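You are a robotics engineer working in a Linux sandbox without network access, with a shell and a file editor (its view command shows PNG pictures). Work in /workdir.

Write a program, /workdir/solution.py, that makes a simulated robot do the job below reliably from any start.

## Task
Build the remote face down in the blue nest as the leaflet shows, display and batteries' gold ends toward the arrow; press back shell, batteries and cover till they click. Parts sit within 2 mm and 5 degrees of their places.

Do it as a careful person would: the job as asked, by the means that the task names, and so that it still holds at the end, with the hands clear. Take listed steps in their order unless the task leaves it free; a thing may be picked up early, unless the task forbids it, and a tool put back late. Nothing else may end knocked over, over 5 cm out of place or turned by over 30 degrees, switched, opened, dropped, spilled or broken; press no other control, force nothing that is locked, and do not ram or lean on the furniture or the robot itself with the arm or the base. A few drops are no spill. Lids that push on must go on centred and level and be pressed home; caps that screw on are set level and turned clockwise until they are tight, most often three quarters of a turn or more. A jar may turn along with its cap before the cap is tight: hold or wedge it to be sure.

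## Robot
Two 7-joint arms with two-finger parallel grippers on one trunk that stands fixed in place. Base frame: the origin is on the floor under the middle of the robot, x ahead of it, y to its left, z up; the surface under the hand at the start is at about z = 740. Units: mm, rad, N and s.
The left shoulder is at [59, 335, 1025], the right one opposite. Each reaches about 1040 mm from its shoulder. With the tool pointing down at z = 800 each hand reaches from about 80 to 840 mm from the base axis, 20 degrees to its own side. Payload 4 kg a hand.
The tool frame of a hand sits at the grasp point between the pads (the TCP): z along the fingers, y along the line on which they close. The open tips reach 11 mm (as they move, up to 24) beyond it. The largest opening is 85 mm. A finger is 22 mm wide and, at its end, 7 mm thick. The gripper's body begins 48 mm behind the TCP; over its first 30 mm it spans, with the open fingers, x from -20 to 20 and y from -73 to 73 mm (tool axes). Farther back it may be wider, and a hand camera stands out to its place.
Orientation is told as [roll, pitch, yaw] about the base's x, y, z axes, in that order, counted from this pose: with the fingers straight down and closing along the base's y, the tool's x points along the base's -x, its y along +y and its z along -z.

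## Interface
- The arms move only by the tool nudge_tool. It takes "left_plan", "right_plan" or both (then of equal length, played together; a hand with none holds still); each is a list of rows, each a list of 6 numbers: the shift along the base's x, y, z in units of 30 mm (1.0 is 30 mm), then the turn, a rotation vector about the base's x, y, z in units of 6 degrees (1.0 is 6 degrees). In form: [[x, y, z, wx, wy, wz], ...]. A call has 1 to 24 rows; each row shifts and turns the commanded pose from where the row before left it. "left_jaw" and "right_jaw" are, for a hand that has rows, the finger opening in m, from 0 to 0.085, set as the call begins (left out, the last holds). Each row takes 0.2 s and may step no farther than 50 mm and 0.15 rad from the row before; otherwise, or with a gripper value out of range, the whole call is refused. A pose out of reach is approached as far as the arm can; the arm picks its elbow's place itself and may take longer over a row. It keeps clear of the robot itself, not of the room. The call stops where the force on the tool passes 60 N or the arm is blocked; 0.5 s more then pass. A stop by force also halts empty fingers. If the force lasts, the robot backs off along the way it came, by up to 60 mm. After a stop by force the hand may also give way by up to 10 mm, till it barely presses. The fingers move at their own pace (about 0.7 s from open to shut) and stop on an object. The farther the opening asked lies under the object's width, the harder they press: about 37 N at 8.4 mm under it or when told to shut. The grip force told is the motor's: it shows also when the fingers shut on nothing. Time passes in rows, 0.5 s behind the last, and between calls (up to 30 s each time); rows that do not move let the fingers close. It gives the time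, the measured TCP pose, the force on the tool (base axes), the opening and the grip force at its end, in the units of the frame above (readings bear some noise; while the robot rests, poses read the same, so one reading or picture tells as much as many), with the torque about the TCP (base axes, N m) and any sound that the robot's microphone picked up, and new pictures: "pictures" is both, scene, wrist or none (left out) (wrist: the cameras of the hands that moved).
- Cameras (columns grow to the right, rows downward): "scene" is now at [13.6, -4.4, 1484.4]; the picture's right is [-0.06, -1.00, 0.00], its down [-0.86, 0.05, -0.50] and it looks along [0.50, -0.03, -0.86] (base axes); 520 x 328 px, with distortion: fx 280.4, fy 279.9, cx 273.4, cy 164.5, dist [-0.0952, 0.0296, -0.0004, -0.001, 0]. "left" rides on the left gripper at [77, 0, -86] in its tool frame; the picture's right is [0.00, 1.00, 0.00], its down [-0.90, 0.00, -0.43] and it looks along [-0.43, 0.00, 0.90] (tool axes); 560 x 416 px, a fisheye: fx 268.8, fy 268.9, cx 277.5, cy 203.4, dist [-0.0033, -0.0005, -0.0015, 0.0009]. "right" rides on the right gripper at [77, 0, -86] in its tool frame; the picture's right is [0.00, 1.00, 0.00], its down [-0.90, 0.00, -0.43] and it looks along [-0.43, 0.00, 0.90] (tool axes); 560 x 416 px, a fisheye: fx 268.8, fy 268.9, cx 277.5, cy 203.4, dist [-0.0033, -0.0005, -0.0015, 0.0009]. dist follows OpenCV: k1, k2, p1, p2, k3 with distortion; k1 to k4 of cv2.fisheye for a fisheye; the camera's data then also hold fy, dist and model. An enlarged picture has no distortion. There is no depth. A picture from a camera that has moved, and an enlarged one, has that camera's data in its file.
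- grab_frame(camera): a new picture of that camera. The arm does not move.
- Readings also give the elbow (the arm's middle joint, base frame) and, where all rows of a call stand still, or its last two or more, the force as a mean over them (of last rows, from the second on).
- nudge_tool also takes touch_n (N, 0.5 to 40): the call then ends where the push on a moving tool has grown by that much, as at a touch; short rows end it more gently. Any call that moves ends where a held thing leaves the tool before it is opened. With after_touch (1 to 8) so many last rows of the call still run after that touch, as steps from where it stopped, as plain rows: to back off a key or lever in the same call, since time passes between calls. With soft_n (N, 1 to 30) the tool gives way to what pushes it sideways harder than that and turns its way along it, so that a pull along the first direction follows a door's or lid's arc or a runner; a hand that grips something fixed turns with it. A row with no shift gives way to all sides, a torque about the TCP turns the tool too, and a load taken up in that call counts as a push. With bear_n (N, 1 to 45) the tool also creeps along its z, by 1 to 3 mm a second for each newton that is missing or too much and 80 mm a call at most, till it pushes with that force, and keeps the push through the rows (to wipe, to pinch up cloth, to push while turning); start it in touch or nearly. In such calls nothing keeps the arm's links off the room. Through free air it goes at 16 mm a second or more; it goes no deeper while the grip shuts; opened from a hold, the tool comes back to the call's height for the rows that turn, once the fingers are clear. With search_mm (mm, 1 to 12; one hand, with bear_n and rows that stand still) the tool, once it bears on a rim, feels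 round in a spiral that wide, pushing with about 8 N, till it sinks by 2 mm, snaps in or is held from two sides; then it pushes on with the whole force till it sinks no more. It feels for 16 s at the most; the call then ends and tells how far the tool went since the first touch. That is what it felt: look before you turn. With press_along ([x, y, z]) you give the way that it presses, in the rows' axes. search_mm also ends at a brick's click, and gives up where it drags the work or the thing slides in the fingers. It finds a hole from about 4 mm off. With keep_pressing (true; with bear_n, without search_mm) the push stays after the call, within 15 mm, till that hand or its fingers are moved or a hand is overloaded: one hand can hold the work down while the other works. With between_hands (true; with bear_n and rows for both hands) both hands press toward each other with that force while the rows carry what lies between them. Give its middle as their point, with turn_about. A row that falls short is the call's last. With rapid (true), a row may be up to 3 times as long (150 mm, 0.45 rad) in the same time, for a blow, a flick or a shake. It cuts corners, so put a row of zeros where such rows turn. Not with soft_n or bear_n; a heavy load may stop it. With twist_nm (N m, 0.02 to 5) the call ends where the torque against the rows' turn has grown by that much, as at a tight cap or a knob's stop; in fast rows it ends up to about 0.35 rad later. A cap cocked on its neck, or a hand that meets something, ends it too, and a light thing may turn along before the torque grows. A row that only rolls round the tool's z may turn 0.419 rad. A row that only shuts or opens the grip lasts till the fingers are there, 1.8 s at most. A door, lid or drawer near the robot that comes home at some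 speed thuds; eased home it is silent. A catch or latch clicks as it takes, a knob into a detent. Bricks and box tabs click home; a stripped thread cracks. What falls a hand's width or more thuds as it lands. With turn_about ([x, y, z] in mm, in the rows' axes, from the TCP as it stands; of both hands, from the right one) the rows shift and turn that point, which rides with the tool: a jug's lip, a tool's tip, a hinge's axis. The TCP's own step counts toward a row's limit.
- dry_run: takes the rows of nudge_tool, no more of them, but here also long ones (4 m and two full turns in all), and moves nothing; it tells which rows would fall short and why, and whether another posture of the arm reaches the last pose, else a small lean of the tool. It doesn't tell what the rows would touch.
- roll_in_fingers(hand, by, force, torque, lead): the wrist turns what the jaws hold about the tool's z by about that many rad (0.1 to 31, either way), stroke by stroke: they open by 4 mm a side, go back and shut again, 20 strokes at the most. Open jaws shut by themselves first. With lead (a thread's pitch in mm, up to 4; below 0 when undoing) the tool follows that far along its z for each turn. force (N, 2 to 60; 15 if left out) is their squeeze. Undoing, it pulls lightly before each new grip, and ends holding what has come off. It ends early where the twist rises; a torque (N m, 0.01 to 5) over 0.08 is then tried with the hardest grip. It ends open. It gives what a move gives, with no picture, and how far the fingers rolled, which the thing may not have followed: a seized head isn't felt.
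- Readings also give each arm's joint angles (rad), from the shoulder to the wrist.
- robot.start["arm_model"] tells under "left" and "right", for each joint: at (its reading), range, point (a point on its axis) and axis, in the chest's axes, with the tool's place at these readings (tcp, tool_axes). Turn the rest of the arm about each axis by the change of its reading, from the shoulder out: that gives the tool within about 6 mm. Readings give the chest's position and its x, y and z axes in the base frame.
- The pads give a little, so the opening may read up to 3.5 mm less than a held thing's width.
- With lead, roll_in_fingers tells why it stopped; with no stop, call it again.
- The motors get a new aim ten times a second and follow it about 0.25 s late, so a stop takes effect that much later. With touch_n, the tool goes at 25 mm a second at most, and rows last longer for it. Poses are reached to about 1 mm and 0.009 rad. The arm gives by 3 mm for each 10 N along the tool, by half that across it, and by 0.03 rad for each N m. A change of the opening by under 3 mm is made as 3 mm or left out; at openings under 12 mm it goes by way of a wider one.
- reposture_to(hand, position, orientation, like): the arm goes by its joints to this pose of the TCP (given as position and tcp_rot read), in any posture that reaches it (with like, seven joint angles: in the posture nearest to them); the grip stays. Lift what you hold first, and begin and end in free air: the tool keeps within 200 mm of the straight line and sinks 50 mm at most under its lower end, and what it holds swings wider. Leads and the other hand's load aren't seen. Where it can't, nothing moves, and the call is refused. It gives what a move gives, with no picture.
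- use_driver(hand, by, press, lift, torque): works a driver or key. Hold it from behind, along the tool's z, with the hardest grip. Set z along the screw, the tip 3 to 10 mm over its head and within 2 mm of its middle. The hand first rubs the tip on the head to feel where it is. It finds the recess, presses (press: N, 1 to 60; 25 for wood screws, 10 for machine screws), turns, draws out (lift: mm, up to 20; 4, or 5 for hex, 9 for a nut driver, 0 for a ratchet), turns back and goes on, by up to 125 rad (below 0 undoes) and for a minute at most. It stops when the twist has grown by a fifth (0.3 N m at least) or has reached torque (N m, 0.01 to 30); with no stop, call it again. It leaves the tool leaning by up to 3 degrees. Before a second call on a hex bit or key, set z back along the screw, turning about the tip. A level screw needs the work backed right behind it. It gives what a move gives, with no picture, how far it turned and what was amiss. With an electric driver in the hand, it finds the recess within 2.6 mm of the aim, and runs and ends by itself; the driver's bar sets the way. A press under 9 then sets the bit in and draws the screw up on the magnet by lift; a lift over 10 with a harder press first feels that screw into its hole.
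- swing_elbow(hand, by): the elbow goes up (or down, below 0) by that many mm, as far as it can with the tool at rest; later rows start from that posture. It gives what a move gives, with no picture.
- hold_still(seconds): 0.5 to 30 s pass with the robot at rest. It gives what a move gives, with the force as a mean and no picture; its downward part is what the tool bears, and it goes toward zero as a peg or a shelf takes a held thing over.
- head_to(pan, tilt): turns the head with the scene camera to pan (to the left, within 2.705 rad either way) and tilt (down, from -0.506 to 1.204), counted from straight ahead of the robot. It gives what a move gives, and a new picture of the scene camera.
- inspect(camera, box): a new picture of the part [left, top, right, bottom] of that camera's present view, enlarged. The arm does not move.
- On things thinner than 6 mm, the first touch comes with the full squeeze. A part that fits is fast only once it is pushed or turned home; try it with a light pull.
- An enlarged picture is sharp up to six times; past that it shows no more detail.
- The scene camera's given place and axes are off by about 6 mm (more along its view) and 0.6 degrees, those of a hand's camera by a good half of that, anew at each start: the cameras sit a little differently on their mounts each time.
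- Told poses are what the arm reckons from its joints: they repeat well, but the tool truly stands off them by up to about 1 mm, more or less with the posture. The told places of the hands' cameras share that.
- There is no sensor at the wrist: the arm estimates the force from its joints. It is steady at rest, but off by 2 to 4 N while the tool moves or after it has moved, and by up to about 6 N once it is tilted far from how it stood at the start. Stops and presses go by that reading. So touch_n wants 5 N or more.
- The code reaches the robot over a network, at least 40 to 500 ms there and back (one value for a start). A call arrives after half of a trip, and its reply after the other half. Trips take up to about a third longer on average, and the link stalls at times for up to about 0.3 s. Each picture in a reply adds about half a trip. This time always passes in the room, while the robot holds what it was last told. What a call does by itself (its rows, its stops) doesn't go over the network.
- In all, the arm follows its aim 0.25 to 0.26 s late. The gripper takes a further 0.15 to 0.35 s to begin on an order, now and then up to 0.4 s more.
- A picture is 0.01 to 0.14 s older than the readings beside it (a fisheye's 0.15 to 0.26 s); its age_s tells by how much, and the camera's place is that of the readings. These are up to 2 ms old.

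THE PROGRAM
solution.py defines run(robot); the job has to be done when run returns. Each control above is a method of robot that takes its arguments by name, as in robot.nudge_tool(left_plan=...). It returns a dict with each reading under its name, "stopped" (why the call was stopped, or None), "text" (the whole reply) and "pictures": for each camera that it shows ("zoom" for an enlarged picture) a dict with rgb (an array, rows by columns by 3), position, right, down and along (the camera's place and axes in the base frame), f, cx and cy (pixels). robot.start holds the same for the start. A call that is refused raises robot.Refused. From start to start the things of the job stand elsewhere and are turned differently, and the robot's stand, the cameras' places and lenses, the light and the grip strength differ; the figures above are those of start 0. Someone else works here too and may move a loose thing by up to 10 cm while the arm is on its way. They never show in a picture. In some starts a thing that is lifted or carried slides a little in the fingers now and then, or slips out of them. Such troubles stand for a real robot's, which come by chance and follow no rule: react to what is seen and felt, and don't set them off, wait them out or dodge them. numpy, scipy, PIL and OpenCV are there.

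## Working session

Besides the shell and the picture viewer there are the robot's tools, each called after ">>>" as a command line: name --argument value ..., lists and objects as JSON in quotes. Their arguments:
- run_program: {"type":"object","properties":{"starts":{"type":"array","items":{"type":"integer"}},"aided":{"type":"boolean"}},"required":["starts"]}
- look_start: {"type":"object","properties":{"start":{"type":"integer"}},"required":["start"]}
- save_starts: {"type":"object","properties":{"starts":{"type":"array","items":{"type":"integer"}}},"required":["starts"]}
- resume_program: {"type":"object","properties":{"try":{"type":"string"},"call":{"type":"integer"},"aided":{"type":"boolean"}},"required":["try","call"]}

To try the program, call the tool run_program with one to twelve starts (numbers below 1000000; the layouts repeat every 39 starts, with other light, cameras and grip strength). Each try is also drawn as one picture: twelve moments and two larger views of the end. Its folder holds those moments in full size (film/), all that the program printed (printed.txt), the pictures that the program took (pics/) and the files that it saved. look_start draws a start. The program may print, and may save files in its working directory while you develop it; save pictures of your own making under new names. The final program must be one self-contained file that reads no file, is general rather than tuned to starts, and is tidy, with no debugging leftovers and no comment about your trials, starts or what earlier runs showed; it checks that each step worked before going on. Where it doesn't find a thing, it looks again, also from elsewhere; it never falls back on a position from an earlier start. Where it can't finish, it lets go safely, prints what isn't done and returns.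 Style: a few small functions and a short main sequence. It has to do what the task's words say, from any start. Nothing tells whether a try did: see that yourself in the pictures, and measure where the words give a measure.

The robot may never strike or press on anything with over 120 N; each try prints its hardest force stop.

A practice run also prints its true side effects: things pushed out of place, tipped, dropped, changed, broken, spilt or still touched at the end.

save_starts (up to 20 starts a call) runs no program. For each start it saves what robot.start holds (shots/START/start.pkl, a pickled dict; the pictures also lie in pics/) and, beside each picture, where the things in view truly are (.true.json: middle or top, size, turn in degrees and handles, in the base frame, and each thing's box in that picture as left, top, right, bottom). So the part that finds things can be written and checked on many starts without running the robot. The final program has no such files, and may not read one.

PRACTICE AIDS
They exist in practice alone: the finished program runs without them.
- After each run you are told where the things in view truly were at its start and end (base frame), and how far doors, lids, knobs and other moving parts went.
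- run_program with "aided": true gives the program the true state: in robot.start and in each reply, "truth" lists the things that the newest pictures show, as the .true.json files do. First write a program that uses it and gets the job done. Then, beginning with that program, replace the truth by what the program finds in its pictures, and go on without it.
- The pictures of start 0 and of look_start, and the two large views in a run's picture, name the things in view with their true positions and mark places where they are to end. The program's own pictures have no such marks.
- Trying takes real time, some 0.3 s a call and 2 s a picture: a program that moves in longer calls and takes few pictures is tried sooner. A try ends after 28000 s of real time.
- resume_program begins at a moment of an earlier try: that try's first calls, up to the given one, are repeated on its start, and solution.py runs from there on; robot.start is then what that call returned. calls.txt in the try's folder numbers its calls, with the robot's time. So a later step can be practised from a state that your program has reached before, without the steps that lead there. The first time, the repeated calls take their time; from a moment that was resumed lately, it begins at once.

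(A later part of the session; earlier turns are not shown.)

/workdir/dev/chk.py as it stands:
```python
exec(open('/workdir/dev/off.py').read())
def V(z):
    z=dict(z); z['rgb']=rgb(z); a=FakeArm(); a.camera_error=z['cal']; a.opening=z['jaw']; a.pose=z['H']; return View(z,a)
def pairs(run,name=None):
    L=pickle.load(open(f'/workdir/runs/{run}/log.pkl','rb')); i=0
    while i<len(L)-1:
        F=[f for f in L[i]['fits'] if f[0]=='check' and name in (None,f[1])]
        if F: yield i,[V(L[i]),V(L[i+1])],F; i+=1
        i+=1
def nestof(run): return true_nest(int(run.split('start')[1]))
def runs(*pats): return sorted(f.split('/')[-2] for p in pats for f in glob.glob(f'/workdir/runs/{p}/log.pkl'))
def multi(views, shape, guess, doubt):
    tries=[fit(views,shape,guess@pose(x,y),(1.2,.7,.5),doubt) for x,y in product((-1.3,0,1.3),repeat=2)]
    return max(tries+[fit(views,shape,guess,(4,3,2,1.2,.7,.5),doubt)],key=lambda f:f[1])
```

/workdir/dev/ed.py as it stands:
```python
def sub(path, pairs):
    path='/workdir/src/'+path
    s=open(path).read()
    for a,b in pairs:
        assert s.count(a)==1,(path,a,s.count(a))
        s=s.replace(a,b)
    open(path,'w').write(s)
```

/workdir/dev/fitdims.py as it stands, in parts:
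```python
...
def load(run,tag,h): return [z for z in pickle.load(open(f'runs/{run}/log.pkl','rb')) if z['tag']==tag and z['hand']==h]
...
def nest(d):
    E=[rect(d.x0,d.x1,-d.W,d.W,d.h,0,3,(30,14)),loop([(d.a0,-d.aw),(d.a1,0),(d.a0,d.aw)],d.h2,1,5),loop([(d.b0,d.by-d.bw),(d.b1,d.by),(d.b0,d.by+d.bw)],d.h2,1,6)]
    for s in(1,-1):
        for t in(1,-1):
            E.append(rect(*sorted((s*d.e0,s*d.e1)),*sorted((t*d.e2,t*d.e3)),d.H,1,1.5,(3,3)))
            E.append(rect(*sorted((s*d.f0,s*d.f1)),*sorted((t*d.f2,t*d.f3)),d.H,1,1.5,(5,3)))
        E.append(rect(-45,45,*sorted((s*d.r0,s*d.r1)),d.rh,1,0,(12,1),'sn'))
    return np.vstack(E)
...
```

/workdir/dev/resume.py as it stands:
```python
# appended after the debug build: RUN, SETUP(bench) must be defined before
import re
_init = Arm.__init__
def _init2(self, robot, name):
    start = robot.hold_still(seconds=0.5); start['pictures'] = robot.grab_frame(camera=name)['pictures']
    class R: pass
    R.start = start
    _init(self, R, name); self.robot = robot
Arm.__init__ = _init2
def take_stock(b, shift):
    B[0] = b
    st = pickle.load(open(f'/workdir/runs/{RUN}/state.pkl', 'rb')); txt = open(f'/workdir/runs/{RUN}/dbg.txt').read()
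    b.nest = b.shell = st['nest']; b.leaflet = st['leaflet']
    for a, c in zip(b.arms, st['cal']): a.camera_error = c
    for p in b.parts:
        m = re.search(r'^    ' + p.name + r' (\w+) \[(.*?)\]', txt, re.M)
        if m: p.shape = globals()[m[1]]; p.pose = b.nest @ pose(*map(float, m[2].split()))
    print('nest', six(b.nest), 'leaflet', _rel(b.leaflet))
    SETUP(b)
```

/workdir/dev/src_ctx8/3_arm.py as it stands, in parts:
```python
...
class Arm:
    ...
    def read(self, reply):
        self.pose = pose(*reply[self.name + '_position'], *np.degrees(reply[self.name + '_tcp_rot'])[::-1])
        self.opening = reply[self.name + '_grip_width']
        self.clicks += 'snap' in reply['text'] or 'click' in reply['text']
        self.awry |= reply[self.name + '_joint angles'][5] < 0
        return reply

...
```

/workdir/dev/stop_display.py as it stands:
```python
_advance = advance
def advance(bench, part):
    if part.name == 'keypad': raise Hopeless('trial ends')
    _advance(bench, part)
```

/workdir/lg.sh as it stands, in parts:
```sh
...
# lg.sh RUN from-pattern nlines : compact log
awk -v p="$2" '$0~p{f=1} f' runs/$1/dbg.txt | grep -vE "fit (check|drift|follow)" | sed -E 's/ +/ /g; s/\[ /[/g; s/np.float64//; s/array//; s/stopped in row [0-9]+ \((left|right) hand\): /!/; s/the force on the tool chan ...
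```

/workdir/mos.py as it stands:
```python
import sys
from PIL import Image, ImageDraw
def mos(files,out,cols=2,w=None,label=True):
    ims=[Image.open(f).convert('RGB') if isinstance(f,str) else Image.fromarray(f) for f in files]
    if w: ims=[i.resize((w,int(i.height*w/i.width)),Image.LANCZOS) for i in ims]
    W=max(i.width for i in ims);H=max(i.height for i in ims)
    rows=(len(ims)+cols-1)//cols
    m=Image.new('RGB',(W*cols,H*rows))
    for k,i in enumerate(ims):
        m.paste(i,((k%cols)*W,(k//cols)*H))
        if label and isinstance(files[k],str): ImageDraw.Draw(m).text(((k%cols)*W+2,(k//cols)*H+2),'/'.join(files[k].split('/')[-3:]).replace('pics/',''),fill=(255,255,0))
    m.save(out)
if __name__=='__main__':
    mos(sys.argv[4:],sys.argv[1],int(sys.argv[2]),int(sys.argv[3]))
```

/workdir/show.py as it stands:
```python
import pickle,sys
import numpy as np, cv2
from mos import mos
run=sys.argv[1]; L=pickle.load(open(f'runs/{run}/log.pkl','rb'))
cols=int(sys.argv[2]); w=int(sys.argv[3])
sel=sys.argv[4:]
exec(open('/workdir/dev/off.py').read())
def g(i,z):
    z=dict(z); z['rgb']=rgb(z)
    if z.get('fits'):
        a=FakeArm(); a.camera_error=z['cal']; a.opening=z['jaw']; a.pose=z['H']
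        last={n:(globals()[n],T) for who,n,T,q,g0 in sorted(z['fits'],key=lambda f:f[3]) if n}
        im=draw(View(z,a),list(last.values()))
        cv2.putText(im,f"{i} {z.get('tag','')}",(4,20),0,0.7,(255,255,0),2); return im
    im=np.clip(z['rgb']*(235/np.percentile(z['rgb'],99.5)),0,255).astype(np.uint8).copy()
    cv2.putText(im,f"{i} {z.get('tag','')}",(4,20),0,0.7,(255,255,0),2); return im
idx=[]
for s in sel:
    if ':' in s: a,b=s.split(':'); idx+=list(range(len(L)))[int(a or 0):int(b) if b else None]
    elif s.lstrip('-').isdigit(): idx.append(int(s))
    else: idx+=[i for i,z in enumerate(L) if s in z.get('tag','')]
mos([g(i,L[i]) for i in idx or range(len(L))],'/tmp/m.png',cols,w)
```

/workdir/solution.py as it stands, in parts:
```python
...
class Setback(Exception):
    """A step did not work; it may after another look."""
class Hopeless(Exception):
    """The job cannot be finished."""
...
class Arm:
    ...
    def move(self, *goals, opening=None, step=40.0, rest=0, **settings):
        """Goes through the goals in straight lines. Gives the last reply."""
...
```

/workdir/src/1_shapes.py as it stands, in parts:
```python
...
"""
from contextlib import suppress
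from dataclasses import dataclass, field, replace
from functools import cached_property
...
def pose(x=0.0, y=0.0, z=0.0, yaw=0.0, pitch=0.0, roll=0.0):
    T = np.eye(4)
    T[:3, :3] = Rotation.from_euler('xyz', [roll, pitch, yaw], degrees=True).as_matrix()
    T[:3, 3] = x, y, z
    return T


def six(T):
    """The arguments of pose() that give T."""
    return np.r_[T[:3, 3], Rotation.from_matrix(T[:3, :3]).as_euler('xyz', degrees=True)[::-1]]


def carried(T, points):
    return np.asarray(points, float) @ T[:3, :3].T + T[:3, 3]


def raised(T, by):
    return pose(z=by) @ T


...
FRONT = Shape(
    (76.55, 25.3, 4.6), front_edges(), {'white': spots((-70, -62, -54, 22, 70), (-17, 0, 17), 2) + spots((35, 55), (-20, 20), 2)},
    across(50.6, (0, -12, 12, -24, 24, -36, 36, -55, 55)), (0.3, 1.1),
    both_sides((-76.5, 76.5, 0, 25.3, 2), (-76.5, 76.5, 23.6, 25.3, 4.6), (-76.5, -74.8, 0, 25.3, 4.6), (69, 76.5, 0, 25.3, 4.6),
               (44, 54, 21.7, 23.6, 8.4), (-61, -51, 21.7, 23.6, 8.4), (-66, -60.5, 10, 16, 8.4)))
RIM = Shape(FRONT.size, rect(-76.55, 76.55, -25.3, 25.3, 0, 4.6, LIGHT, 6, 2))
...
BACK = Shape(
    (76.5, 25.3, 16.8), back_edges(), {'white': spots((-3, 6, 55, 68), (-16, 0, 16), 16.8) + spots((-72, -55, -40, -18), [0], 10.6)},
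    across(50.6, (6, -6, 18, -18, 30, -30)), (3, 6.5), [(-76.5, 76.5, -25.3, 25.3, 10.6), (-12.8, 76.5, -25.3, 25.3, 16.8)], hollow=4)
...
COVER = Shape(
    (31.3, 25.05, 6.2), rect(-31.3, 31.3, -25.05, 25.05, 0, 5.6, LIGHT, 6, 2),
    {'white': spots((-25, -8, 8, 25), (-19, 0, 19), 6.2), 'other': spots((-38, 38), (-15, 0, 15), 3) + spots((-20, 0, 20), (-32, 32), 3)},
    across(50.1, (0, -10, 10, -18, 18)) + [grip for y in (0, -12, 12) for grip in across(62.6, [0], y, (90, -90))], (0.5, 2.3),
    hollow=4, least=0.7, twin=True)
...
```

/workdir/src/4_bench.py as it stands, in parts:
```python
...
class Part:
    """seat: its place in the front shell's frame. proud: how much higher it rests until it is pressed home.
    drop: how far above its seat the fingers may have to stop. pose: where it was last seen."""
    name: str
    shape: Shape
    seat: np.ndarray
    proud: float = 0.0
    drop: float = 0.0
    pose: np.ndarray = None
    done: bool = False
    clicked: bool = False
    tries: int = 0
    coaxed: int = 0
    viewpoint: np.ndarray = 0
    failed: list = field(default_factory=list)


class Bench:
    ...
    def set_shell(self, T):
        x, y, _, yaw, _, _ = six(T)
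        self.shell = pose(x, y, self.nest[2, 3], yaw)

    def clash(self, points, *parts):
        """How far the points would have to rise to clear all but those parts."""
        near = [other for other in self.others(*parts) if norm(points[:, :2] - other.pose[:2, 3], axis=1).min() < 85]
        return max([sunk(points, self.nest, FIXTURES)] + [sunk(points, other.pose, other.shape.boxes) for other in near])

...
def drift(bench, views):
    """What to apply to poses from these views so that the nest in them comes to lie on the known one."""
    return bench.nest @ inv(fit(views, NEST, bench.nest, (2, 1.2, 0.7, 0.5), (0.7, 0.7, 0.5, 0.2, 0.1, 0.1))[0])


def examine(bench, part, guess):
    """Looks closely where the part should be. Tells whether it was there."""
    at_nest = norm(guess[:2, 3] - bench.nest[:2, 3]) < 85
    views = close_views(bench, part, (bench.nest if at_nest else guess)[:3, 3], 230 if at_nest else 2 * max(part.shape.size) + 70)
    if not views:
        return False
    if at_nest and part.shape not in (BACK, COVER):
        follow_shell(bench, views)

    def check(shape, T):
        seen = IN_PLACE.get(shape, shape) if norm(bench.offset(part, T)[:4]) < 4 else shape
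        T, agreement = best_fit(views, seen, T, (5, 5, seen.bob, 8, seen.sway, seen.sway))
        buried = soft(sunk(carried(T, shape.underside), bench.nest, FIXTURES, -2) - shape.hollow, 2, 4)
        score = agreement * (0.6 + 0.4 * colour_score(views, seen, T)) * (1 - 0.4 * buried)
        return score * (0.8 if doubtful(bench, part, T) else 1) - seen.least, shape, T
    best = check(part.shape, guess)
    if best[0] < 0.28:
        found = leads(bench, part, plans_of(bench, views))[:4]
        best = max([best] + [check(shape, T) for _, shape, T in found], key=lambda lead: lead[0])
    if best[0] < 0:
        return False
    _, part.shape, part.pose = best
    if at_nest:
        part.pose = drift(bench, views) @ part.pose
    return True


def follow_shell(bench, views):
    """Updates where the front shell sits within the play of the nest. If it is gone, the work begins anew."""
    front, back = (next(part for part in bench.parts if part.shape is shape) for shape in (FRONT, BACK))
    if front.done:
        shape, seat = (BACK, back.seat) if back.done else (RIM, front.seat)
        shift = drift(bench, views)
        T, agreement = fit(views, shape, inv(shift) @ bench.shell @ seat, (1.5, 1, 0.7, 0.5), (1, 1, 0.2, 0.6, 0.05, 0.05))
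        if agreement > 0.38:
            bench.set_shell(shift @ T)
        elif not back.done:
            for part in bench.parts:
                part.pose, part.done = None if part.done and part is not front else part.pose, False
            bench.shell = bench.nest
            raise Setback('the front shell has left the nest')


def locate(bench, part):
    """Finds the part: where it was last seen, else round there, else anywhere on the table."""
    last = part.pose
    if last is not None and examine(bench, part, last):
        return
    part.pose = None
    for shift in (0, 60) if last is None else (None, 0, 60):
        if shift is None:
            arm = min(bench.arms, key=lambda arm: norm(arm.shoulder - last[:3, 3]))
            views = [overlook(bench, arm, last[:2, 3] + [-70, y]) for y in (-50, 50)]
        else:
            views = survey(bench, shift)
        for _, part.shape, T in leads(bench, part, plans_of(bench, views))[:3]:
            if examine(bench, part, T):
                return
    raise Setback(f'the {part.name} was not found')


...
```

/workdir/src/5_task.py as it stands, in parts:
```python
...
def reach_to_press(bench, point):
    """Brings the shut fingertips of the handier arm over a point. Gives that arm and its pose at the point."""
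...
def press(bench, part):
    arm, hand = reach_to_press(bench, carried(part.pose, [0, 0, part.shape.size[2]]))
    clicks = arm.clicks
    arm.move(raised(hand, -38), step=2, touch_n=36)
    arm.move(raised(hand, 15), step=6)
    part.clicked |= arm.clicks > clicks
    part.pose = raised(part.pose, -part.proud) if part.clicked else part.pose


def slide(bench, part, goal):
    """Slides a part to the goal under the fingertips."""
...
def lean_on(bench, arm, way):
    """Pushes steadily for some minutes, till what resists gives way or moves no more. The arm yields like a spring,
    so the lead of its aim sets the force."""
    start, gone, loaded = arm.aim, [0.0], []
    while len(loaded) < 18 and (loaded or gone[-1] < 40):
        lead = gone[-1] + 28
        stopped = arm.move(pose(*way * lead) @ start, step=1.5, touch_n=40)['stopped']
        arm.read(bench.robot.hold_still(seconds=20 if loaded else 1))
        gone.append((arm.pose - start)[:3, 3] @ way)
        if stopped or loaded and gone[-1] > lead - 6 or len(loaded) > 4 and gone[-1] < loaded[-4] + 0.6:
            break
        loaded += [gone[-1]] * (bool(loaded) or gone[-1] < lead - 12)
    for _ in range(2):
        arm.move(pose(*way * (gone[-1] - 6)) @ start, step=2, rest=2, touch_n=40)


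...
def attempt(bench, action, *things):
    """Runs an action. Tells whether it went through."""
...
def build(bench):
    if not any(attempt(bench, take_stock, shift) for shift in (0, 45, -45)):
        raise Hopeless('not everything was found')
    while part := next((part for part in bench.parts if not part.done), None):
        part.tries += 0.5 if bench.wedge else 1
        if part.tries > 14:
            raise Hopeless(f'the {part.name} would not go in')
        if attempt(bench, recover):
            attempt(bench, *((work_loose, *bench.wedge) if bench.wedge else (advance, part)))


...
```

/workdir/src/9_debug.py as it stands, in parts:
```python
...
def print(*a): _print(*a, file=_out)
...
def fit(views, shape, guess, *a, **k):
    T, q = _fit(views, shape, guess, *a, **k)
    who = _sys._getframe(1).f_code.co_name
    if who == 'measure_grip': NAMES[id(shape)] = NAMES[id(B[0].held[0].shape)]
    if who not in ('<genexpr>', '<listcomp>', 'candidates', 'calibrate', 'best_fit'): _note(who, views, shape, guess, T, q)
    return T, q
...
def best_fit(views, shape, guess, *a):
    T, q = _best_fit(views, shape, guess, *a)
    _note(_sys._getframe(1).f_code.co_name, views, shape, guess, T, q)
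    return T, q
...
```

View /tmp/m.png

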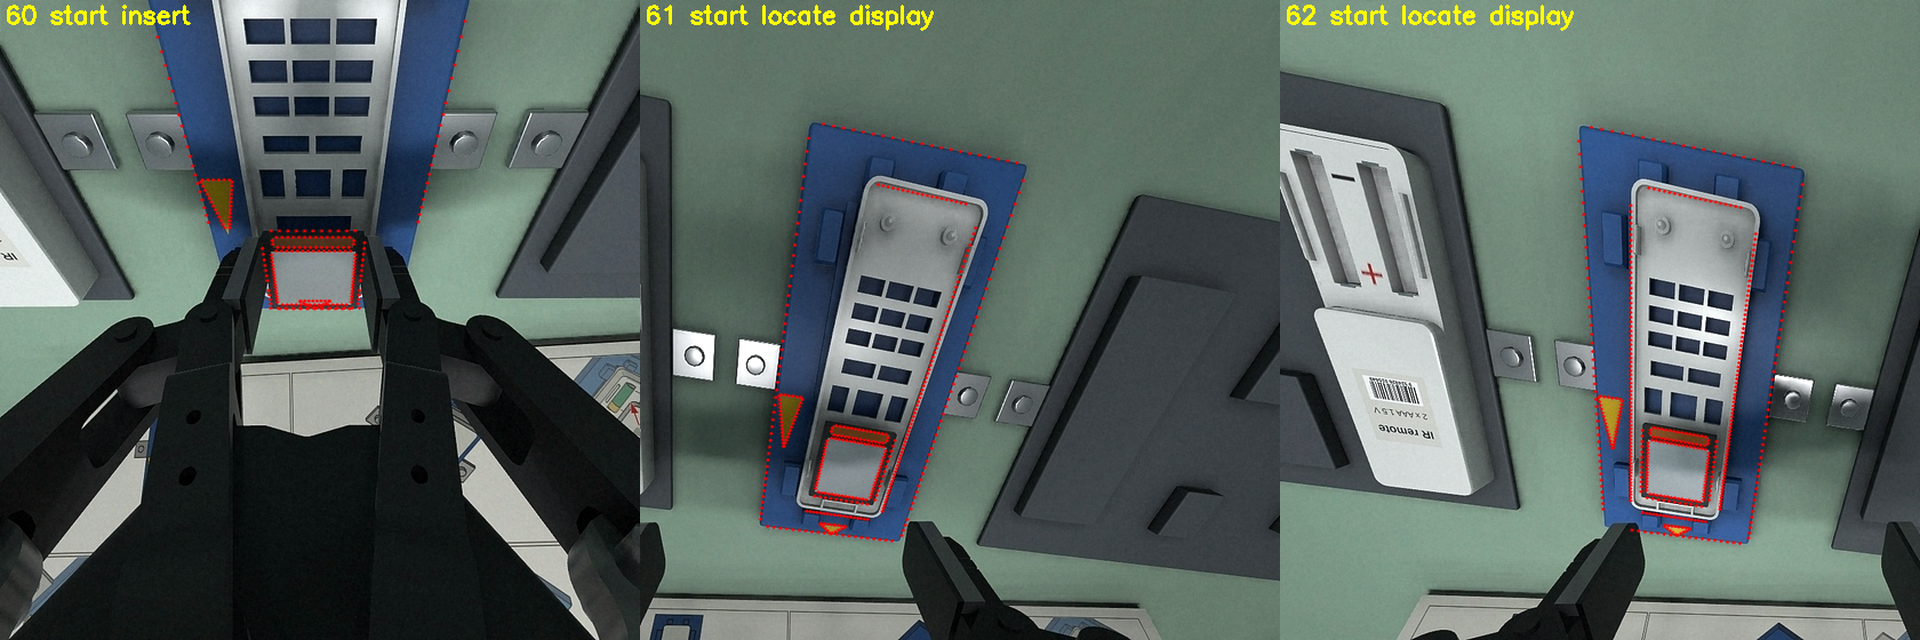

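```bash
cd /workdir && cat > dev/t_shell.py <<'E'
exec(open('/workdir/dev/chk.py').read())
rows=[]
for run in runs('052_start16','039*','040*','041*'):
    L=pickle.load(open(f'/workdir/runs/{run}/log.pkl','rb')); i=0
    while i<len(L)-1:
        F=[f for f in L[i]['fits'] if f[0]=='follow_shell']
        if F and F[0][1]=='RIM':
            who,n,T,q,g=F[0]; vs=[V(L[i]),V(L[i+1])]
            T2,q2=fit(vs,RIM,g,(5,3,2,1.2,.7,.5),(2,2,2,2,2,2))
            rows.append((q2-q,q,q2,run,i,L[i]['tag'],six(inv(g)@T).round(1),six(inv(g)@T2).round(1))); i+=1
        i+=1
print(len(rows))
for r in sorted(rows,key=lambda r:-r[0])[:10]: print('%.2f %.2f %.2f'%r[:3],*r[3:])
print()
for r in sorted(rows,key=lambda r:r[1])[:12]: print('%.2f %.2f %.2f'%r[:3],*r[3:])
print(np.abs([r[7] for r in rows if '052' not in r[3]]).max(0))
E
time python dev/t_shell.py
```

```text
97
0.26 0.53 0.79 052_start16 61 start locate display [-0.9  0.8 -0.  -1.1 -0.  -0. ] [-3.1  1.2  1.  -1.2  0.   0.4]
0.17 0.65 0.82 040_start28 59 start locate infrared [-1.4  0.3  0.4 -0.3  0.   0. ] [-1.5  0.4 -0.   0.   1.   3.4]
0.08 0.84 0.92 039_start13 44 start locate infrared [ 0.4 -0.1 -0.2  0.   0.  -0. ] [ 0.4 -0.  -0.4  0.   0.1 -1.4]
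0.07 0.91 0.98 039_start13 37 start locate keypad [ 0.1  0.2 -0.2 -0.  -0.  -0. ] [ 0.   0.2 -0.3 -0.1 -0.1 -1.1]
0.05 0.75 0.81 039_start13 51 start locate circuit [-0.3  0.1 -0.2  0.  -0.  -0. ] [-0.3  0.1 -0.4  0.  -0.1 -1. ]
0.02 0.97 0.99 040_start31 40 start locate keypad [-0.2  0.2  0.2 -0.  -0.   0. ] [-0.5  0.1  0.2 -0.1 -0.3  1.4]
0.02 0.96 0.99 039_start18 35 start locate display [ 0.1 -0.2  0.1 -0.2 -0.  -0. ] [-0.  -0.2  0.1 -0.2 -0.3 -0.2]
0.02 0.86 0.87 040_start33 51 start locate circuit [-0.1 -0.3 -0.2 -0.1  0.  -0. ] [ 0.2 -0.3 -0.1 -0.1  0.6  0. ]
0.01 0.92 0.93 039_start17 62 start locate circuit [-0.5 -0.1 -0.  -0.2 -0.   0. ] [-0.5 -0.  -0.1 -0.2 -0.1  1.6]
0.01 0.91 0.92 039_start19 51 start locate circuit [ 0.   0.   0.2 -0.1  0.  -0. ] [ 0.   0.1  0.5 -0.1  0.3 -1.8]

0.26 0.53 0.79 052_start16 61 start locate display [-0.9  0.8 -0.  -1.1 -0.  -0. ] [-3.1  1.2  1.  -1.2  0.   0.4]
0.17 0.65 0.82 040_start28 59 start locate infrared [-1.4  0.3  0.4 -0.3  0.   0. ] [-1.5  0.4 -0.   0.   1.   3.4]
0.05 0.75 0.81 039_start13 51 start locate circuit [-0.3  0.1 -0.2  0.  -0.  -0. ] [-0.3  0.1 -0.4  0.  -0.1 -1. ]
-0.00 0.82 0.81 040_start31 54 start locate circuit [ 0.1  0.2  0.2 -0.  -0.   0. ] [-0.   0.2  0.3 -0.2 -0.2  1.6]
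-0.01 0.83 0.82 039_start19 37 start locate keypad [ 0.1 -0.1 -0.1 -0.   0.  -0. ] [ 0.2 -0.1 -0.1  0.   0.3  0. ]
0.08 0.84 0.92 039_start13 44 start locate infrared [ 0.4 -0.1 -0.2  0.   0.  -0. ] [ 0.4 -0.  -0.4  0.   0.1 -1.4]
-0.01 0.85 0.84 041_start35 53 start locate keypad [-0.1  0.1 -0.1 -0.1  0.   0. ] [ 0.2  0.2 -0.2 -0.1  0.5  0.1]
0.02 0.86 0.87 040_start33 51 start locate circuit [-0.1 -0.3 -0.2 -0.1  0.  -0. ] [ 0.2 -0.3 -0.1 -0.1  0.6  0. ]
-0.00 0.87 0.87 039_start20 54 start locate circuit [-0.6 -0.   0.1  0.   0.  -0. ] [-0.5 -0.   0.1  0.   0.1 -0.6]
-0.00 0.89 0.89 040_start28 71 start locate circuit [ 0.1 -0.2  0.2 -0.1 -0.   0. ] [ 0.1 -0.2  0.2 -0.1  0.   0.2]
0.07 0.91 0.98 039_start13 37 start locate keypad [ 0.1  0.2 -0.2 -0.  -0.  -0. ] [ 0.   0.2 -0.3 -0.1 -0.1 -1.1]
0.01 0.91 0.92 039_start19 51 start locate circuit [ 0.   0.   0.2 -0.1  0.  -0. ] [ 0.   0.1  0.5 -0.1  0.3 -1.8]
[1.5 0.9 0.6 0.5 1.  3.4]
real	0m5.778s
user	0m4.632s
sys	0m0.267s
```

```bash
cd /workdir && grep -nE "follow_shell|^ *(=>|pick|press|slide|coax|Setback)" runs/040_start28/dbg.txt | sed -E 's/ +/ /g' | cut -c1-140 | sed -n 8,40p; python show.py 040_start28 2 640 59 60
```

```text
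49:pick front shell ('left', array([-14.1, -0.2, 23.4, 180. , -12. , 0. ]), 50.6, np.float64(12.0))
65: => front shell FRONT [-0.3 -0.1 -0. -0.2 0.1 0.2] off [-0.3 -0.1 -0. -0.2 0.1 0.2]
68: => display DISPLAY [ 49.8 215.2 -0. -0.1 -0.8 -0.5] 
69:pick display ('left', array([-14. , 0. , 23.2, 180. , 0. , 0. ]), 38, np.float64(0.1))
84: fit follow_shell RIM [40, 41] q1.00 [-0.2 0.7 -0.2 -0.1 -0.1 -0. ] d [-0.2 0.2 -0. 0.1 0. -0. ]
87: => display DISPLAY [44.7 0.4 1. -0.1 -0. -1.5] off [-0.3 0.3 0.3 -0. -0. -1.5]
90: => keypad KEYPAD [-116.6 25.9 -6.7 -66. -4.6 10.3] 
91:pick keypad ('left', array([ 0. , 0. , 23.2, 180. , 0. , 0. ]), 42.5, np.float64(0.3))
106: fit follow_shell RIM [47, 48] q1.00 [-0. 0.7 -0.1 -0.1 -0. -0. ] d [ 0.2 -0. -0. 0. 0. -0. ]
109: => keypad KEYPAD [-13.1 0.1 -1. -0.1 -0.3 -0.3] off [ 0.2 -0.1 -0.1 -0. -0.3 -0.3]
112: => infrared window WINDOW [ 62.8 -274.2 -8.5 -10.5 -0. -1.5] 
113:pick infrared window ('right', array([ -0.6, -0.1, 32. , -0. , -22. , 0. ]), 18, np.float64(8.5))
128: fit follow_shell RIM [54, 55] q0.94 [-0.6 -0.5 -0.4 -0.2 0. 0. ] d [ 0. -0.3 -0. -0.1 -0. 0. ]
135: => infrared window WINDOW [73.4 -0.5 0.2 -0.8 -2.7 -0.2] off [ 1.4 -0.2 -1.8 -0.6 -2.7 -0.2]
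136:pick infrared window ('left', array([ 1.4, -0. , 30. , 0. , -12. , 0. ]), 18, np.float64(0.8))
151: fit follow_shell RIM [59, 60] q0.65 [-1.3 0.5 0.5 -0.4 0. 0. ] d [-1.4 0.3 0.4 -0.3 0. 0. ]
154: => infrared window WINDOW [69.3 0.4 1.3 0.1 -1.1 0.4] off [-1.2 0.7 -0.7 0.5 -1.1 0.4]
157: => circuit board BOARD [-27. 322.1 -2.4 -33.5 -5.3 -8.2] 
158:pick circuit board ('left', array([ 4.6, 0. , 29. , 60. , 0. , 0. ]), 8, np.float64(-0.1))
173: fit follow_shell RIM [66, 67] q0.93 [ 0.2 0.9 0.1 0.1 0. -0. ] d [ 1.4 0.3 -0. 0.5 0. 0. ]
176: => circuit board BOARD [-3. 0.6 7.7 1.3 0.8 1.9] off [-1.7 0. 2.7 1.2 0.8 1.9]
177:pick circuit board ('left', array([ 4.6, -0. , 29. , -0. , 0. , 0. ]), 8, np.float64(0.1))
193: fit follow_shell RIM [71, 72] q0.89 [ 0.3 0.6 0.4 0. 0.1 -0. ] d [ 0.1 -0.2 0.2 -0.1 -0. 0. ]
196: => circuit board BOARD [-0.9 0.1 4.9 0.1 0.7 0.5] off [ 0.3 -0.2 -0.1 0. 0.7 0.5]
199: => back shell BACK [ 64.5 -126. -8.6 122.6 0.4 0. ] 
200:pick back shell ('right', array([-6., 0., 24., 0., 0., 0.]), 50.6, np.float64(0.0))
216: => back shell BACK [ 0.4 0.3 5.5 -0.1 0.3 0.6] off [ 0.7 0. 0.9 -0.1 0.3 0.6]
217:press back shell 
222: => back shell BACK [ 0.4 0.2 4.4 -0.1 0.3 -0.5] off [ 0.7 -0.1 -0.2 -0.1 0.3 -0.5]
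225: => first battery BATTERY [ -47.9 -291. 5.4 0.1 0.6 0. ] 
226:pick first battery ('right', array([ 18.5, 0. , 21.5, 180. , 0. , 0. ]), 10.5, np.float64(0.2))
241: fit follow_shell BACK [87, 88] q0.86 [-0.4 0.2 4.3 0. -0. -0. ] d [-0.3 0.3 0. 0.1 0. 0. ]
244: => first battery BATTERY [-46.1 11.9 18.8 -0.2 -0.2 -0.1] off [-0.2 -0.6 4.8 -0.2 -0.2 -0.1]
```

View /tmp/m.png

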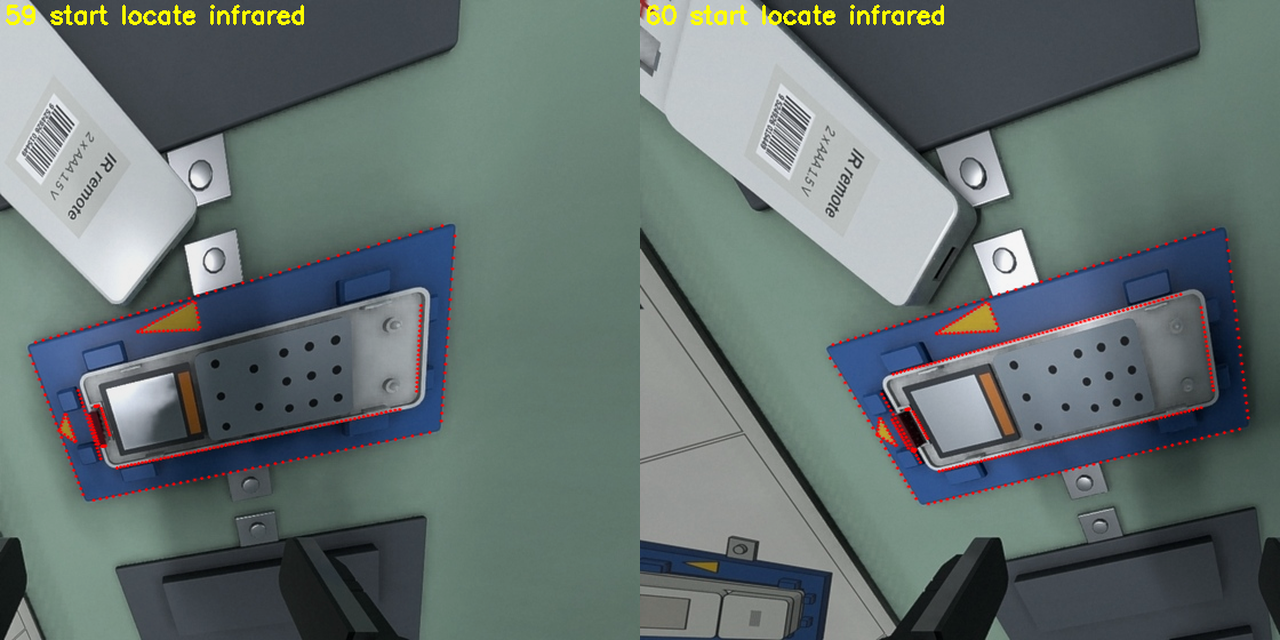

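```bash
cd /workdir && cat > dev/t_shell.py <<'E'
exec(open('/workdir/dev/chk.py').read())
rows=[]
for run in runs('052_start16','038*','039*','040*','041*'):
    L=pickle.load(open(f'/workdir/runs/{run}/log.pkl','rb')); i=0
    while i<len(L)-1:
        F=[f for f in L[i]['fits'] if f[0]=='follow_shell']
        if F and F[0][1]=='RIM':
            who,n,T,q,g=F[0]; vs=[V(L[i]),V(L[i+1])]
            if q<0.93:
                T2,q2=max((best_fit(vs,RIM,g@pose(0,0,2*abs(e),0,1.5*e),(4,4,2,3,2,3)) for e in (0,1,-1)),key=lambda f:f[1])
                rel=inv(g)@T2
                rows.append((q2-q,q,q2,carried(rel,RIM.underside)[:,2].max(),run,i,L[i]['tag'],six(rel).round(1)))
            i+=1
        i+=1
print(len(rows))
for r in sorted(rows,key=lambda r:-r[3])[:14]: print('%.2f %.2f %.2f top %.1f'%r[:4],*r[4:])
E
time python dev/t_shell.py
```

```text
29
0.47 0.53 1.00 top 4.3 052_start16 61 start locate display [-2.5  1.6  2.1 -1.8  1.6  0.1]
0.29 0.65 0.94 top 4.1 040_start28 59 start locate infrared [-3.1 -0.1  1.8  0.1  1.4  0.9]
0.01 0.91 0.92 top 1.8 039_start19 51 start locate circuit [ 0.   0.1  0.5 -0.1  0.3 -1.9]
0.02 0.91 0.94 top 1.4 038_start12 49 start locate infrared [ 0.  -0.1  0.3 -0.1  0.2  2. ]
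0.01 0.91 0.92 top 1.3 040_start33 30 start locate display [-0.3 -0.1  0.   0.2  0.1  2.5]
0.01 0.89 0.90 top 1.3 040_start28 71 start locate circuit [ 0.1  0.1 -0.1 -0.1 -0.1 -2.9]
-0.00 0.82 0.82 top 1.2 040_start31 54 start locate circuit [-0.1  0.2  0.3 -0.2 -0.2  1.7]
-0.02 0.92 0.89 top 0.9 038_start12 35 start locate display [0.2 0.3 0.6 0.  0.1 0.2]
0.01 0.92 0.93 top 0.8 039_start17 62 start locate circuit [-0.5 -0.  -0.1 -0.2 -0.1  1.7]
-0.00 0.93 0.93 top 0.7 040_start31 59 start locate circuit [-0.2 -0.1  0.5  0.  -0.2 -0. ]
0.02 0.86 0.87 top 0.7 040_start33 51 start locate circuit [ 0.2 -0.3 -0.1 -0.1  0.6  0.1]
0.01 0.93 0.93 top 0.7 040_start24 62 start locate infrared [-0.   0.1  0.1  0.1 -0.2  0.8]
-0.01 0.85 0.84 top 0.6 038_start12 56 start locate circuit [-0.4  0.1  0.5  0.1 -0.   0. ]
0.00 0.87 0.87 top 0.5 039_start20 54 start locate circuit [-0.5  0.   0.1  0.   0.1 -0.6]
real	0m11.020s
user	0m10.331s
sys	0m0.269s
```

```bash
cd /workdir && sed -i "s/F\[0\]\[1\]=='RIM'/F[0][1]=='BACK'/; s/vs,RIM,g@/vs,BACK,g@/; s/if q<0.93/if q<0.8/" dev/t_shell.py && python dev/t_shell.py | head -12; grep -h "follow_shell BACK" runs/0{38,39,40,41}_*/dbg.txt | grep -oE "q[0-9.]+" | sort | head -20 | tr '\n' ' '
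```

```text
18
0.49 0.41 0.89 top 4.9 040_start24 85 start locate first [-3.6  2.4  2.3 -2.   1.7  0.9]
0.03 0.78 0.82 top 1.2 040_start24 99 start locate second [-0.  -0.4  0.2  0.2  0.3  1.3]
0.01 0.80 0.80 top 0.9 039_start20 70 start locate first [ 0.3  0.3  0.3  0.   0.4 -0.1]
0.01 0.77 0.78 top 0.9 040_start31 75 start locate first [-0.3  0.1 -0.   0.1  0.5  0.6]
0.01 0.80 0.81 top 0.8 041_start27 75 start locate first [-0.2  0.5  0.1  0.1  0.3 -0.6]
0.08 0.62 0.70 top 0.7 038_start25 82 start locate second [ 0.   0.1 -0.1 -0.1  0.2  1.2]
0.03 0.57 0.61 top 0.7 038_start25 75 start locate first [ 0.3 -0.4 -0.1  0.3  0.2 -1.1]
0.03 0.79 0.82 top 0.6 040_start31 84 start locate second [ 0.2 -0.2 -0.1 -0.1  0.4 -0.5]
0.01 0.78 0.79 top 0.6 039_start20 72 start locate first [ 0.1  0.   0.1  0.1  0.3 -0.1]
0.03 0.79 0.82 top 0.5 038_start12 81 start locate second [-0.1 -0.6 -0.3 -0.2  0.5  0.2]
0.02 0.74 0.76 top 0.5 041_start26 88 start locate second [ 0.2  0.3 -0.1  0.   0.4 -0. ]
q0.41 q0.57 q0.62 q0.73 q0.74 q0.77 q0.77 q0.77 q0.77 q0.78 q0.78 q0.79 q0.79 q0.79 q0.79 q0.80 q0.80 q0.80 q0.80 q0.81 
```

```bash
cd /workdir && awk '/pick first battery/{f=1} f' runs/040_start24/dbg.txt | grep -vE "fit (check|drift|measure)" | sed -E 's/ +/ /g; s/\[ /[/g; s/np.float64//; s/array//; s/stopped in row [0-9]+ \((left|right) hand\): /!/; s/the force on the tool changed.*/touch/' | cut -c1-150 | head -36; echo; awk '/pick infrared/{n++} n==2' runs/040_start28/dbg.txt | grep -vE "fit (check|drift|measure)" | sed -E 's/ +/ /g; s/\[ /[/g; s/np.float64//; s/array//; s/stopped in row [0-9]+ \((left|right) hand\): /!/; s/the force on the tool changed.*/touch/' | cut -c1-150 | head -12
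```

```text
pick first battery ('right', ([13.4, 0. , 22.6, 0. , -12. , 0. ]), 10.5, (0.6))
 fit pick BATTERY [82] q0.98 [-47. -291.4 5.3 -0.1 0.3 0.2] d [0.2 0.1 0. 0.1 -0. 0. ]
 mv r t534 [-33.8 -291.7 27. -0.1 -11.5 0.2] miss [-0.4 -0.2 -0.2] F [-0.6, -0.5, 1.6] w 16.0 0.0 
 mv r t536 [-33.4 -291.5 27.4 -0.1 -11.5 0.2] miss F [-0.1, 0.2, 1.6] w 10.0 21.5 
insert 
 mv r t544 [-32.4 10.2 41. 0.2 -11.9 -0.2] miss [0.8 -0.6 3.2] F [0.5, -2.9, 4.9] w 10.0 21.4 
 mv r t547 [-32.2 9. 40.9 0.3 -11.8 -0.4] miss F [0.7, -3.1, 0.8] w 15.2 0.0 
 mv r t548 [-33.5 11.1 52.6 0.2 -11.8 -0.2] miss [-0.8 1.2 -1.7] F [-0.1, -0.3, -0.8] w 15.2 0.0 
locate first battery 
 fit follow_shell BACK [85, 86] q0.41 [-0. 1.1 4.9 -1.6 -0. -0.1] d [0.1 1.8 0.5 -1.5 0. -0. ]
 => first battery BATTERY [-48.8 15.4 23.2 -5.4 2.9 0.4] off [-3.4 0.5 9.2 -3.9 2.9 0.4]
pick first battery ('left', ([-0. , 0. , 21.5, 0. , 0. , -0. ]), 10.5, (-0.1))
 fit pick BATTERY [87] q0.84 [-48.3 15.6 23.2 -5.3 2.9 0.4] d [0.5 0.2 0. 0.2 -0. -0. ]
 mv l t572 [-46.4 15.2 45.6 -5.2 2.9 0.4] miss [0.8 -0.2 1.7] F [-1.0, -1.5, 4.0] w 16.4 0.1 
 mv l t574 [-46.6 15. 44.3 -5.5 3.1 0.4] miss F [0.6, -1.6, 0.8] w 10.4 20.6 
insert 
 mv l t583 [-45. 14.2 42.3 -1.1 0.2 -0.2] miss [0.3 -0.4 5. ] F [0.7, -1.3, 2.3] w 10.0 20.5 !touch
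 mv l t586 [-45.3 15.4 42.8 -1.7 -0.3 0.3] miss F [0.8, -1.5, 1.0] w 15.2 0.0 
locate first battery 
 fit follow_shell BACK [90, 91] q0.81 [0.1 0.9 4.4 -0.2 -0.1 0. ] d [-0.2 -1.3 -0.1 1.3 0. 0. ]
 => first battery BATTERY [-46. 13. 19.8 -1.3 -0.2 0.3] off [-0.1 0.4 5.8 -1. -0.2 0.3]
press first battery 
 mv l t605 [-45.8 12. 42.8 -0.5 0.1 0. ] miss [0.2 -0.9 31.5] F [-0.6, -1.6, 5.9] w 0.0 20.9 !touch
locate first battery 
 fit follow_shell BACK [92, 93] q0.89 [0.6 0.8 4.3 -0.2 -0.1 -0. ] d [0.3 -0.1 -0.1 0. 0. 0. ]
 => first battery BATTERY [-45.9 12.3 15.1 -1.2 -1.6 0.3] off [-0.2 -0.1 1.1 -0.9 -1.6 0.3]
locate second battery 
 => second battery BATTERY [-47.2 -216.6 4.9 -0.1 0.4 -0.2] 
pick second battery ('right', ([-18.5, 0. , 21.5, -0. , 0. , -0. ]), 10.5, (0.4))
 fit pick BATTERY [96] q0.96 [-47. -216.5 5. 0. 0.4 -0.2] d [0.3 0.2 0. 0.1 -0. 0. ]
 mv r t630 [-65.8 -216.6 25.2 0.2 0.4 -0.1] miss [-0.5 -0.3 -0.7] F [-0.1, -1.6, 1.1] w 16.0 0.1 
 mv r t632 [-65.9 -216.5 25.2 0.2 0.4 -0.1] miss F [0.2, -1.5, 1.0] w 10.0 18.4 
insert 
 mv r t641 [-64.4 -11.2 39.1 -0.8 0. 0. ] miss [0.2 1. 3.1] F [-0.1, 2.5, 1.0] w 10.0 18.5 !touch
 mv r t643 [-64.6 -11.7 39.5 -0.3 0.1 0. ] miss F [-0.8, 4.5, 1.7] w 15.2 0.0 
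locate second battery 

pick infrared window ('left', ([1.4, -0. , 30. , 0. , -12. , 0. ]), 18, (0.8))
 fit pick WINDOW [56] q0.82 [74.7 0.1 0.3 -0.7 -2.7 -0.2] d [1.2 0.6 0. 0.2 0. -0. ]
 mv l t351 [74.7 0.1 29.2 -0.8 -14.5 -0.2] miss [-0.1 -0.1 -0.4] F [-0.3, 0.6, 0.6] w 23.5 0.0 
 mv l t353 [75.4 0.2 30.4 -0.5 -14.9 -0.2] miss F [-2.1, 1.6, 1.7] w 18.5 16.4 
insert 
 mv l t362 [72.4 0. 30.2 -0.7 -12. 0.2] miss [-0. 0.3 0.7] F [-1.4, 2.3, 1.2] w 18.5 16.2 
 mv l t364 [72.4 -0.8 29. -0.7 -12.4 -0.1] miss F [-0.8, -0.1, -0.9] w 23.5 0.1 
locate infrared window 
 fit follow_shell RIM [59, 60] q0.65 [-1.3 0.5 0.5 -0.4 0. 0. ] d [-1.4 0.3 0.4 -0.3 0. 0. ]
 => infrared window WINDOW [69.3 0.4 1.3 0.1 -1.1 0.4] off [-1.2 0.7 -0.7 0.5 -1.1 0.4]
locate circuit board 
 => circuit board BOARD [-27. 322.1 -2.4 -33.5 -5.3 -8.2] 
```

```bash
cd /workdir && cat > /tmp/e2.py <<'E'
exec(open('dev/ed.py').read())
s=open('src/4_bench.py').read()
a=s.index('def follow_shell('); b=s.index('def locate(')
s=s[:a]+'''def follow_shell(bench, views):
    """Updates where the shell sits within the play of the nest. If one end rides on the nest's blocks, it is slid back;
    if it is gone, the work begins anew."""
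    front, back = (next(part for part in bench.parts if part.shape is shape) for shape in (FRONT, BACK))
    top, shape = (back, BACK) if back.done else (front, RIM)
    shift = drift(bench, views)
    guess = inv(shift) @ bench.shell @ top.seat
    T, agreement = fit(views, shape, guess, (1.5, 1, 0.7, 0.5), (1, 1, 0.2, 0.6, 0.05, 0.05))
    for pitch in (1.5, -1.5) if agreement < 0.75 and top.coaxed < 4 else ():
        riding, better = best_fit(views, shape, guess @ pose(z=2, pitch=pitch), (4, 4, 2, 3, 2, 3))
        if better > max(0.7, agreement + 0.15) and carried(inv(guess) @ riding, shape.underside)[:, 2].max() > 2.8:
            top.pose, top.coaxed = shift @ riding, top.coaxed + 1
            slide(bench, top, bench.nest @ top.seat)
            raise Setback('the shell had left its seat')
    if agreement > 0.38:
        bench.set_shell(shift @ T)
    elif not back.done:
        for part in bench.parts:
            part.pose, part.done = None if part.done and part is not front else part.pose, False
        bench.shell = bench.nest
        raise Setback('the front shell has left the nest')


'''+s[b:]
open('src/4_bench.py','w').write(s)
sub('4_bench.py',[("    if at_nest and part.shape not in (BACK, COVER):\n","    if at_nest and bench.parts[0].done and part.shape not in (BACK, COVER):\n"),
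("    tries: int = 0\n","")])
sub('5_task.py',[('''    arm, hand = reach_to_press(bench, carried(part.pose, [0, 0, part.shape.size[2]]))
    arm.move(raised(hand, -8), step=2, touch_n=7)''','''    middle = carried(part.pose, [0, 0, part.shape.size[2]])
    arm, hand = reach_to_press(bench, middle + [0, 0, max(0, bench.clash(middle[None]))])
    arm.move(raised(hand, -8), step=2, touch_n=7)'''),
('''    while part := next((part for part in bench.parts if not part.done), None):
        part.tries += 0.5 if bench.wedge else 1
        if part.tries > 14:
            raise Hopeless(f'the {part.name} would not go in')
        if attempt(bench, recover):
            attempt(bench, *((work_loose, *bench.wedge) if bench.wedge else (advance, part)))
''','''    tries = Counter()
    while part := next((part for part in bench.parts if not part.done), None):
        step = (work_loose, *bench.wedge) if bench.wedge else (advance, part)
        tries[step[:2]] += 1
        if tries[step[:2]] > 14:
            raise Hopeless('the display would not come loose' if bench.wedge else f'the {part.name} would not go in')
        if attempt(bench, recover):
            attempt(bench, *step)
'''),
('''    start, gone, loaded = arm.aim, [0.0], []
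    while len(loaded) < 18 and (loaded or gone[-1] < 40):
        lead = gone[-1] + 28
        stopped = arm.move(pose(*way * lead) @ start, step=1.5, touch_n=40)['stopped']
        arm.read(bench.robot.hold_still(seconds=20 if loaded else 1))
        gone.append((arm.pose - start)[:3, 3] @ way)
        if stopped or loaded and gone[-1] > lead - 6 or len(loaded) > 4 and gone[-1] < loaded[-4] + 0.6:
            break
        loaded += [gone[-1]] * (bool(loaded) or gone[-1] < lead - 12)
    for _ in range(2):
        arm.move(pose(*way * (gone[-1] - 6)) @ start, step=2, rest=2, touch_n=40)
''','''    start, gone, loaded, free = arm.aim, 0.0, [], False
    while not free and len(loaded) < 20 and (len(loaded) < 5 or gone > loaded[-5] + 0.5):
        lead = gone + 28
        if arm.move(pose(*way * lead) @ start, step=1.5, touch_n=40)['stopped']:
            break
        force = arm.read(bench.robot.hold_still(seconds=20 if loaded else 1))[arm.name + '_wrist_force']
        start, gone = raised(start, np.clip((force[2] - 10) / 2, -1, 3)), (arm.pose - start)[:3, 3] @ way
        free = gone > (lead - 6 if loaded else 40)
        if loaded or gone < lead - 12:
            loaded.append(gone)
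    for _ in range(2):
        arm.move(pose(*way * (gone - (50 if free else 5))) @ start, step=2, rest=2, touch_n=20)
''')])
sub('1_shapes.py',[("from contextlib import suppress\n","from collections import Counter\nfrom contextlib import suppress\n")])
E
python /tmp/e2.py; tail -n 3 runs/052_start16/calls.txt
cat > dev/e_16.py <<'E'
RUN='052_start16'
def SETUP(b):
    st = pickle.load(open(f'/workdir/runs/{RUN}/state.pkl', 'rb'))
    for p,(n,T) in zip(b.parts,st['parts']): p.pose=T
    b.parts[0].done=True
E
./build.sh debug; cat dev/resume.py dev/e_16.py dev/stop_display.py >> solution.py
```

```text
261 975.5 s nudge_tool
262 975.7 s inspect
263 979.5 s nudge_tool
1558 solution.py
```

>>> resume_program --try "052_start16" --call 263

```text
start 16: the program ran to its end; ended at 1016 s after 19 calls; force stops 0; side effects: none; picture: runs/054_start16/film.png
truly, at the start (base frame, mm): front shell middle [671.0, 294.0, 756.0], turned -139.0 degrees; rubber keypad middle [601.0, 88.0, 755.0], turned 164.0 degrees; display middle [675.0, 325.0, 754.0], turned -90.0 degrees; circuit board middle [523.0, 400.0, 750.0], turned -19.0 degrees; infrared window middle [622.0, -153.0, 749.0], turned -98.0 degrees; back shell middle [625.0, -25.0, 753.0], turned -90.0 degrees; small battery middle [577.0, -106.0, 757.0], turned -90.0 degrees; small battery middle [577.0, -181.0, 757.0], turned -90.0 degrees; battery cover middle [439.0, -244.0, 743.0], turned -109.0 degrees; leaflet middle [874.0, 153.0, 873.0], turned -84.0 degrees
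truly, at the end (base frame, mm): front shell middle [624.0, 111.0, 758.0], turned -91.0 degrees; rubber keypad middle [460.0, 0.0, 743.0], turned -90.0 degrees; display middle [670.0, 110.0, 755.0], turned -91.0 degrees; circuit board middle [523.0, 400.0, 750.0], turned -19.0 degrees; infrared window middle [622.0, -153.0, 749.0], turned -98.0 degrees; back shell middle [625.0, -25.0, 753.0], turned -90.0 degrees; small battery middle [577.0, -106.0, 757.0], turned -90.0 degrees; small battery middle [577.0, -181.0, 757.0], turned -90.0 degrees; battery cover middle [439.0, -244.0, 743.0], turned -109.0 degrees
Not in place: keypad, infrared window, circuit board, back s
```

```bash
cd /workdir && sed -E 's/ +/ /g; s/\[ /[/g; s/stopped in row [0-9]+ \((left|right) hand\): /!/; s/the force on the tool changed.*/touch/' runs/054_start16/dbg.txt | grep -v "fit drift" | cut -c1-150
```

```text
nest [625.17 110.09 752. -0.02 0. 0. ] leaflet [153.5 31.7 -10.5 6. 0. 0. ]
locate display 
 fit follow_shell RIM [0, 1] q0.56 [-2. 1.4 -0.4 -1.4 -0.1 -0. ] d [-2. 1.4 -0.2 -1.3 -0. -0. ]
 fit follow_shell RIM [0, 1] q1.00 [-2.3 2. 2. -2. 1.9 -0.6] d [-2.2 2.1 0.2 -1.9 0.5 -0.6]
 slide front shell 
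 mv l t999 [-1.8 1.9 28.3 179.8 0.2 0. ] miss [0.3 -0.2 5.2] F [0.2, 1.6, 1.6] w 0.0 15.3 !touch
 mv l t1002 [0.1 0.6 27.5 -178.6 0. -0.2] miss [-0.3 0.8 1.7] F [0.3, 3.1, 4.3] w 0.0 17.0 
 => display DISPLAY [43.2 0.3 1.1 -2. 1. 0.1] off [-2.3 0.3 0.4 -2. 1. 0.1]
Setback: the shell had left its seat
locate display 
 fit follow_shell RIM [2, 3] q0.85 [-1. 1.3 -0.1 -1.5 0. -0. ] d [-1. 1.6 0.1 -1.5 0. 0. ]
 fit check DISPLAY [2, 3] q0.93 [44.6 -0.4 0.8 -1.2 1.1 0.3] d [1.4 -0.7 -0.2 0.8 0.1 0.2]
 => display DISPLAY [44.5 0. 1.1 -1.1 1.1 0.3] off [0.1 -0.4 0.4 0.4 1.1 0.3]
Giving up: trial ends
Not in place: keypad, infrared window, circuit board, back shell, first battery, second battery, battery cover
cpu 2 MB 124 pictures 4 done ['front shell', 'display']
```

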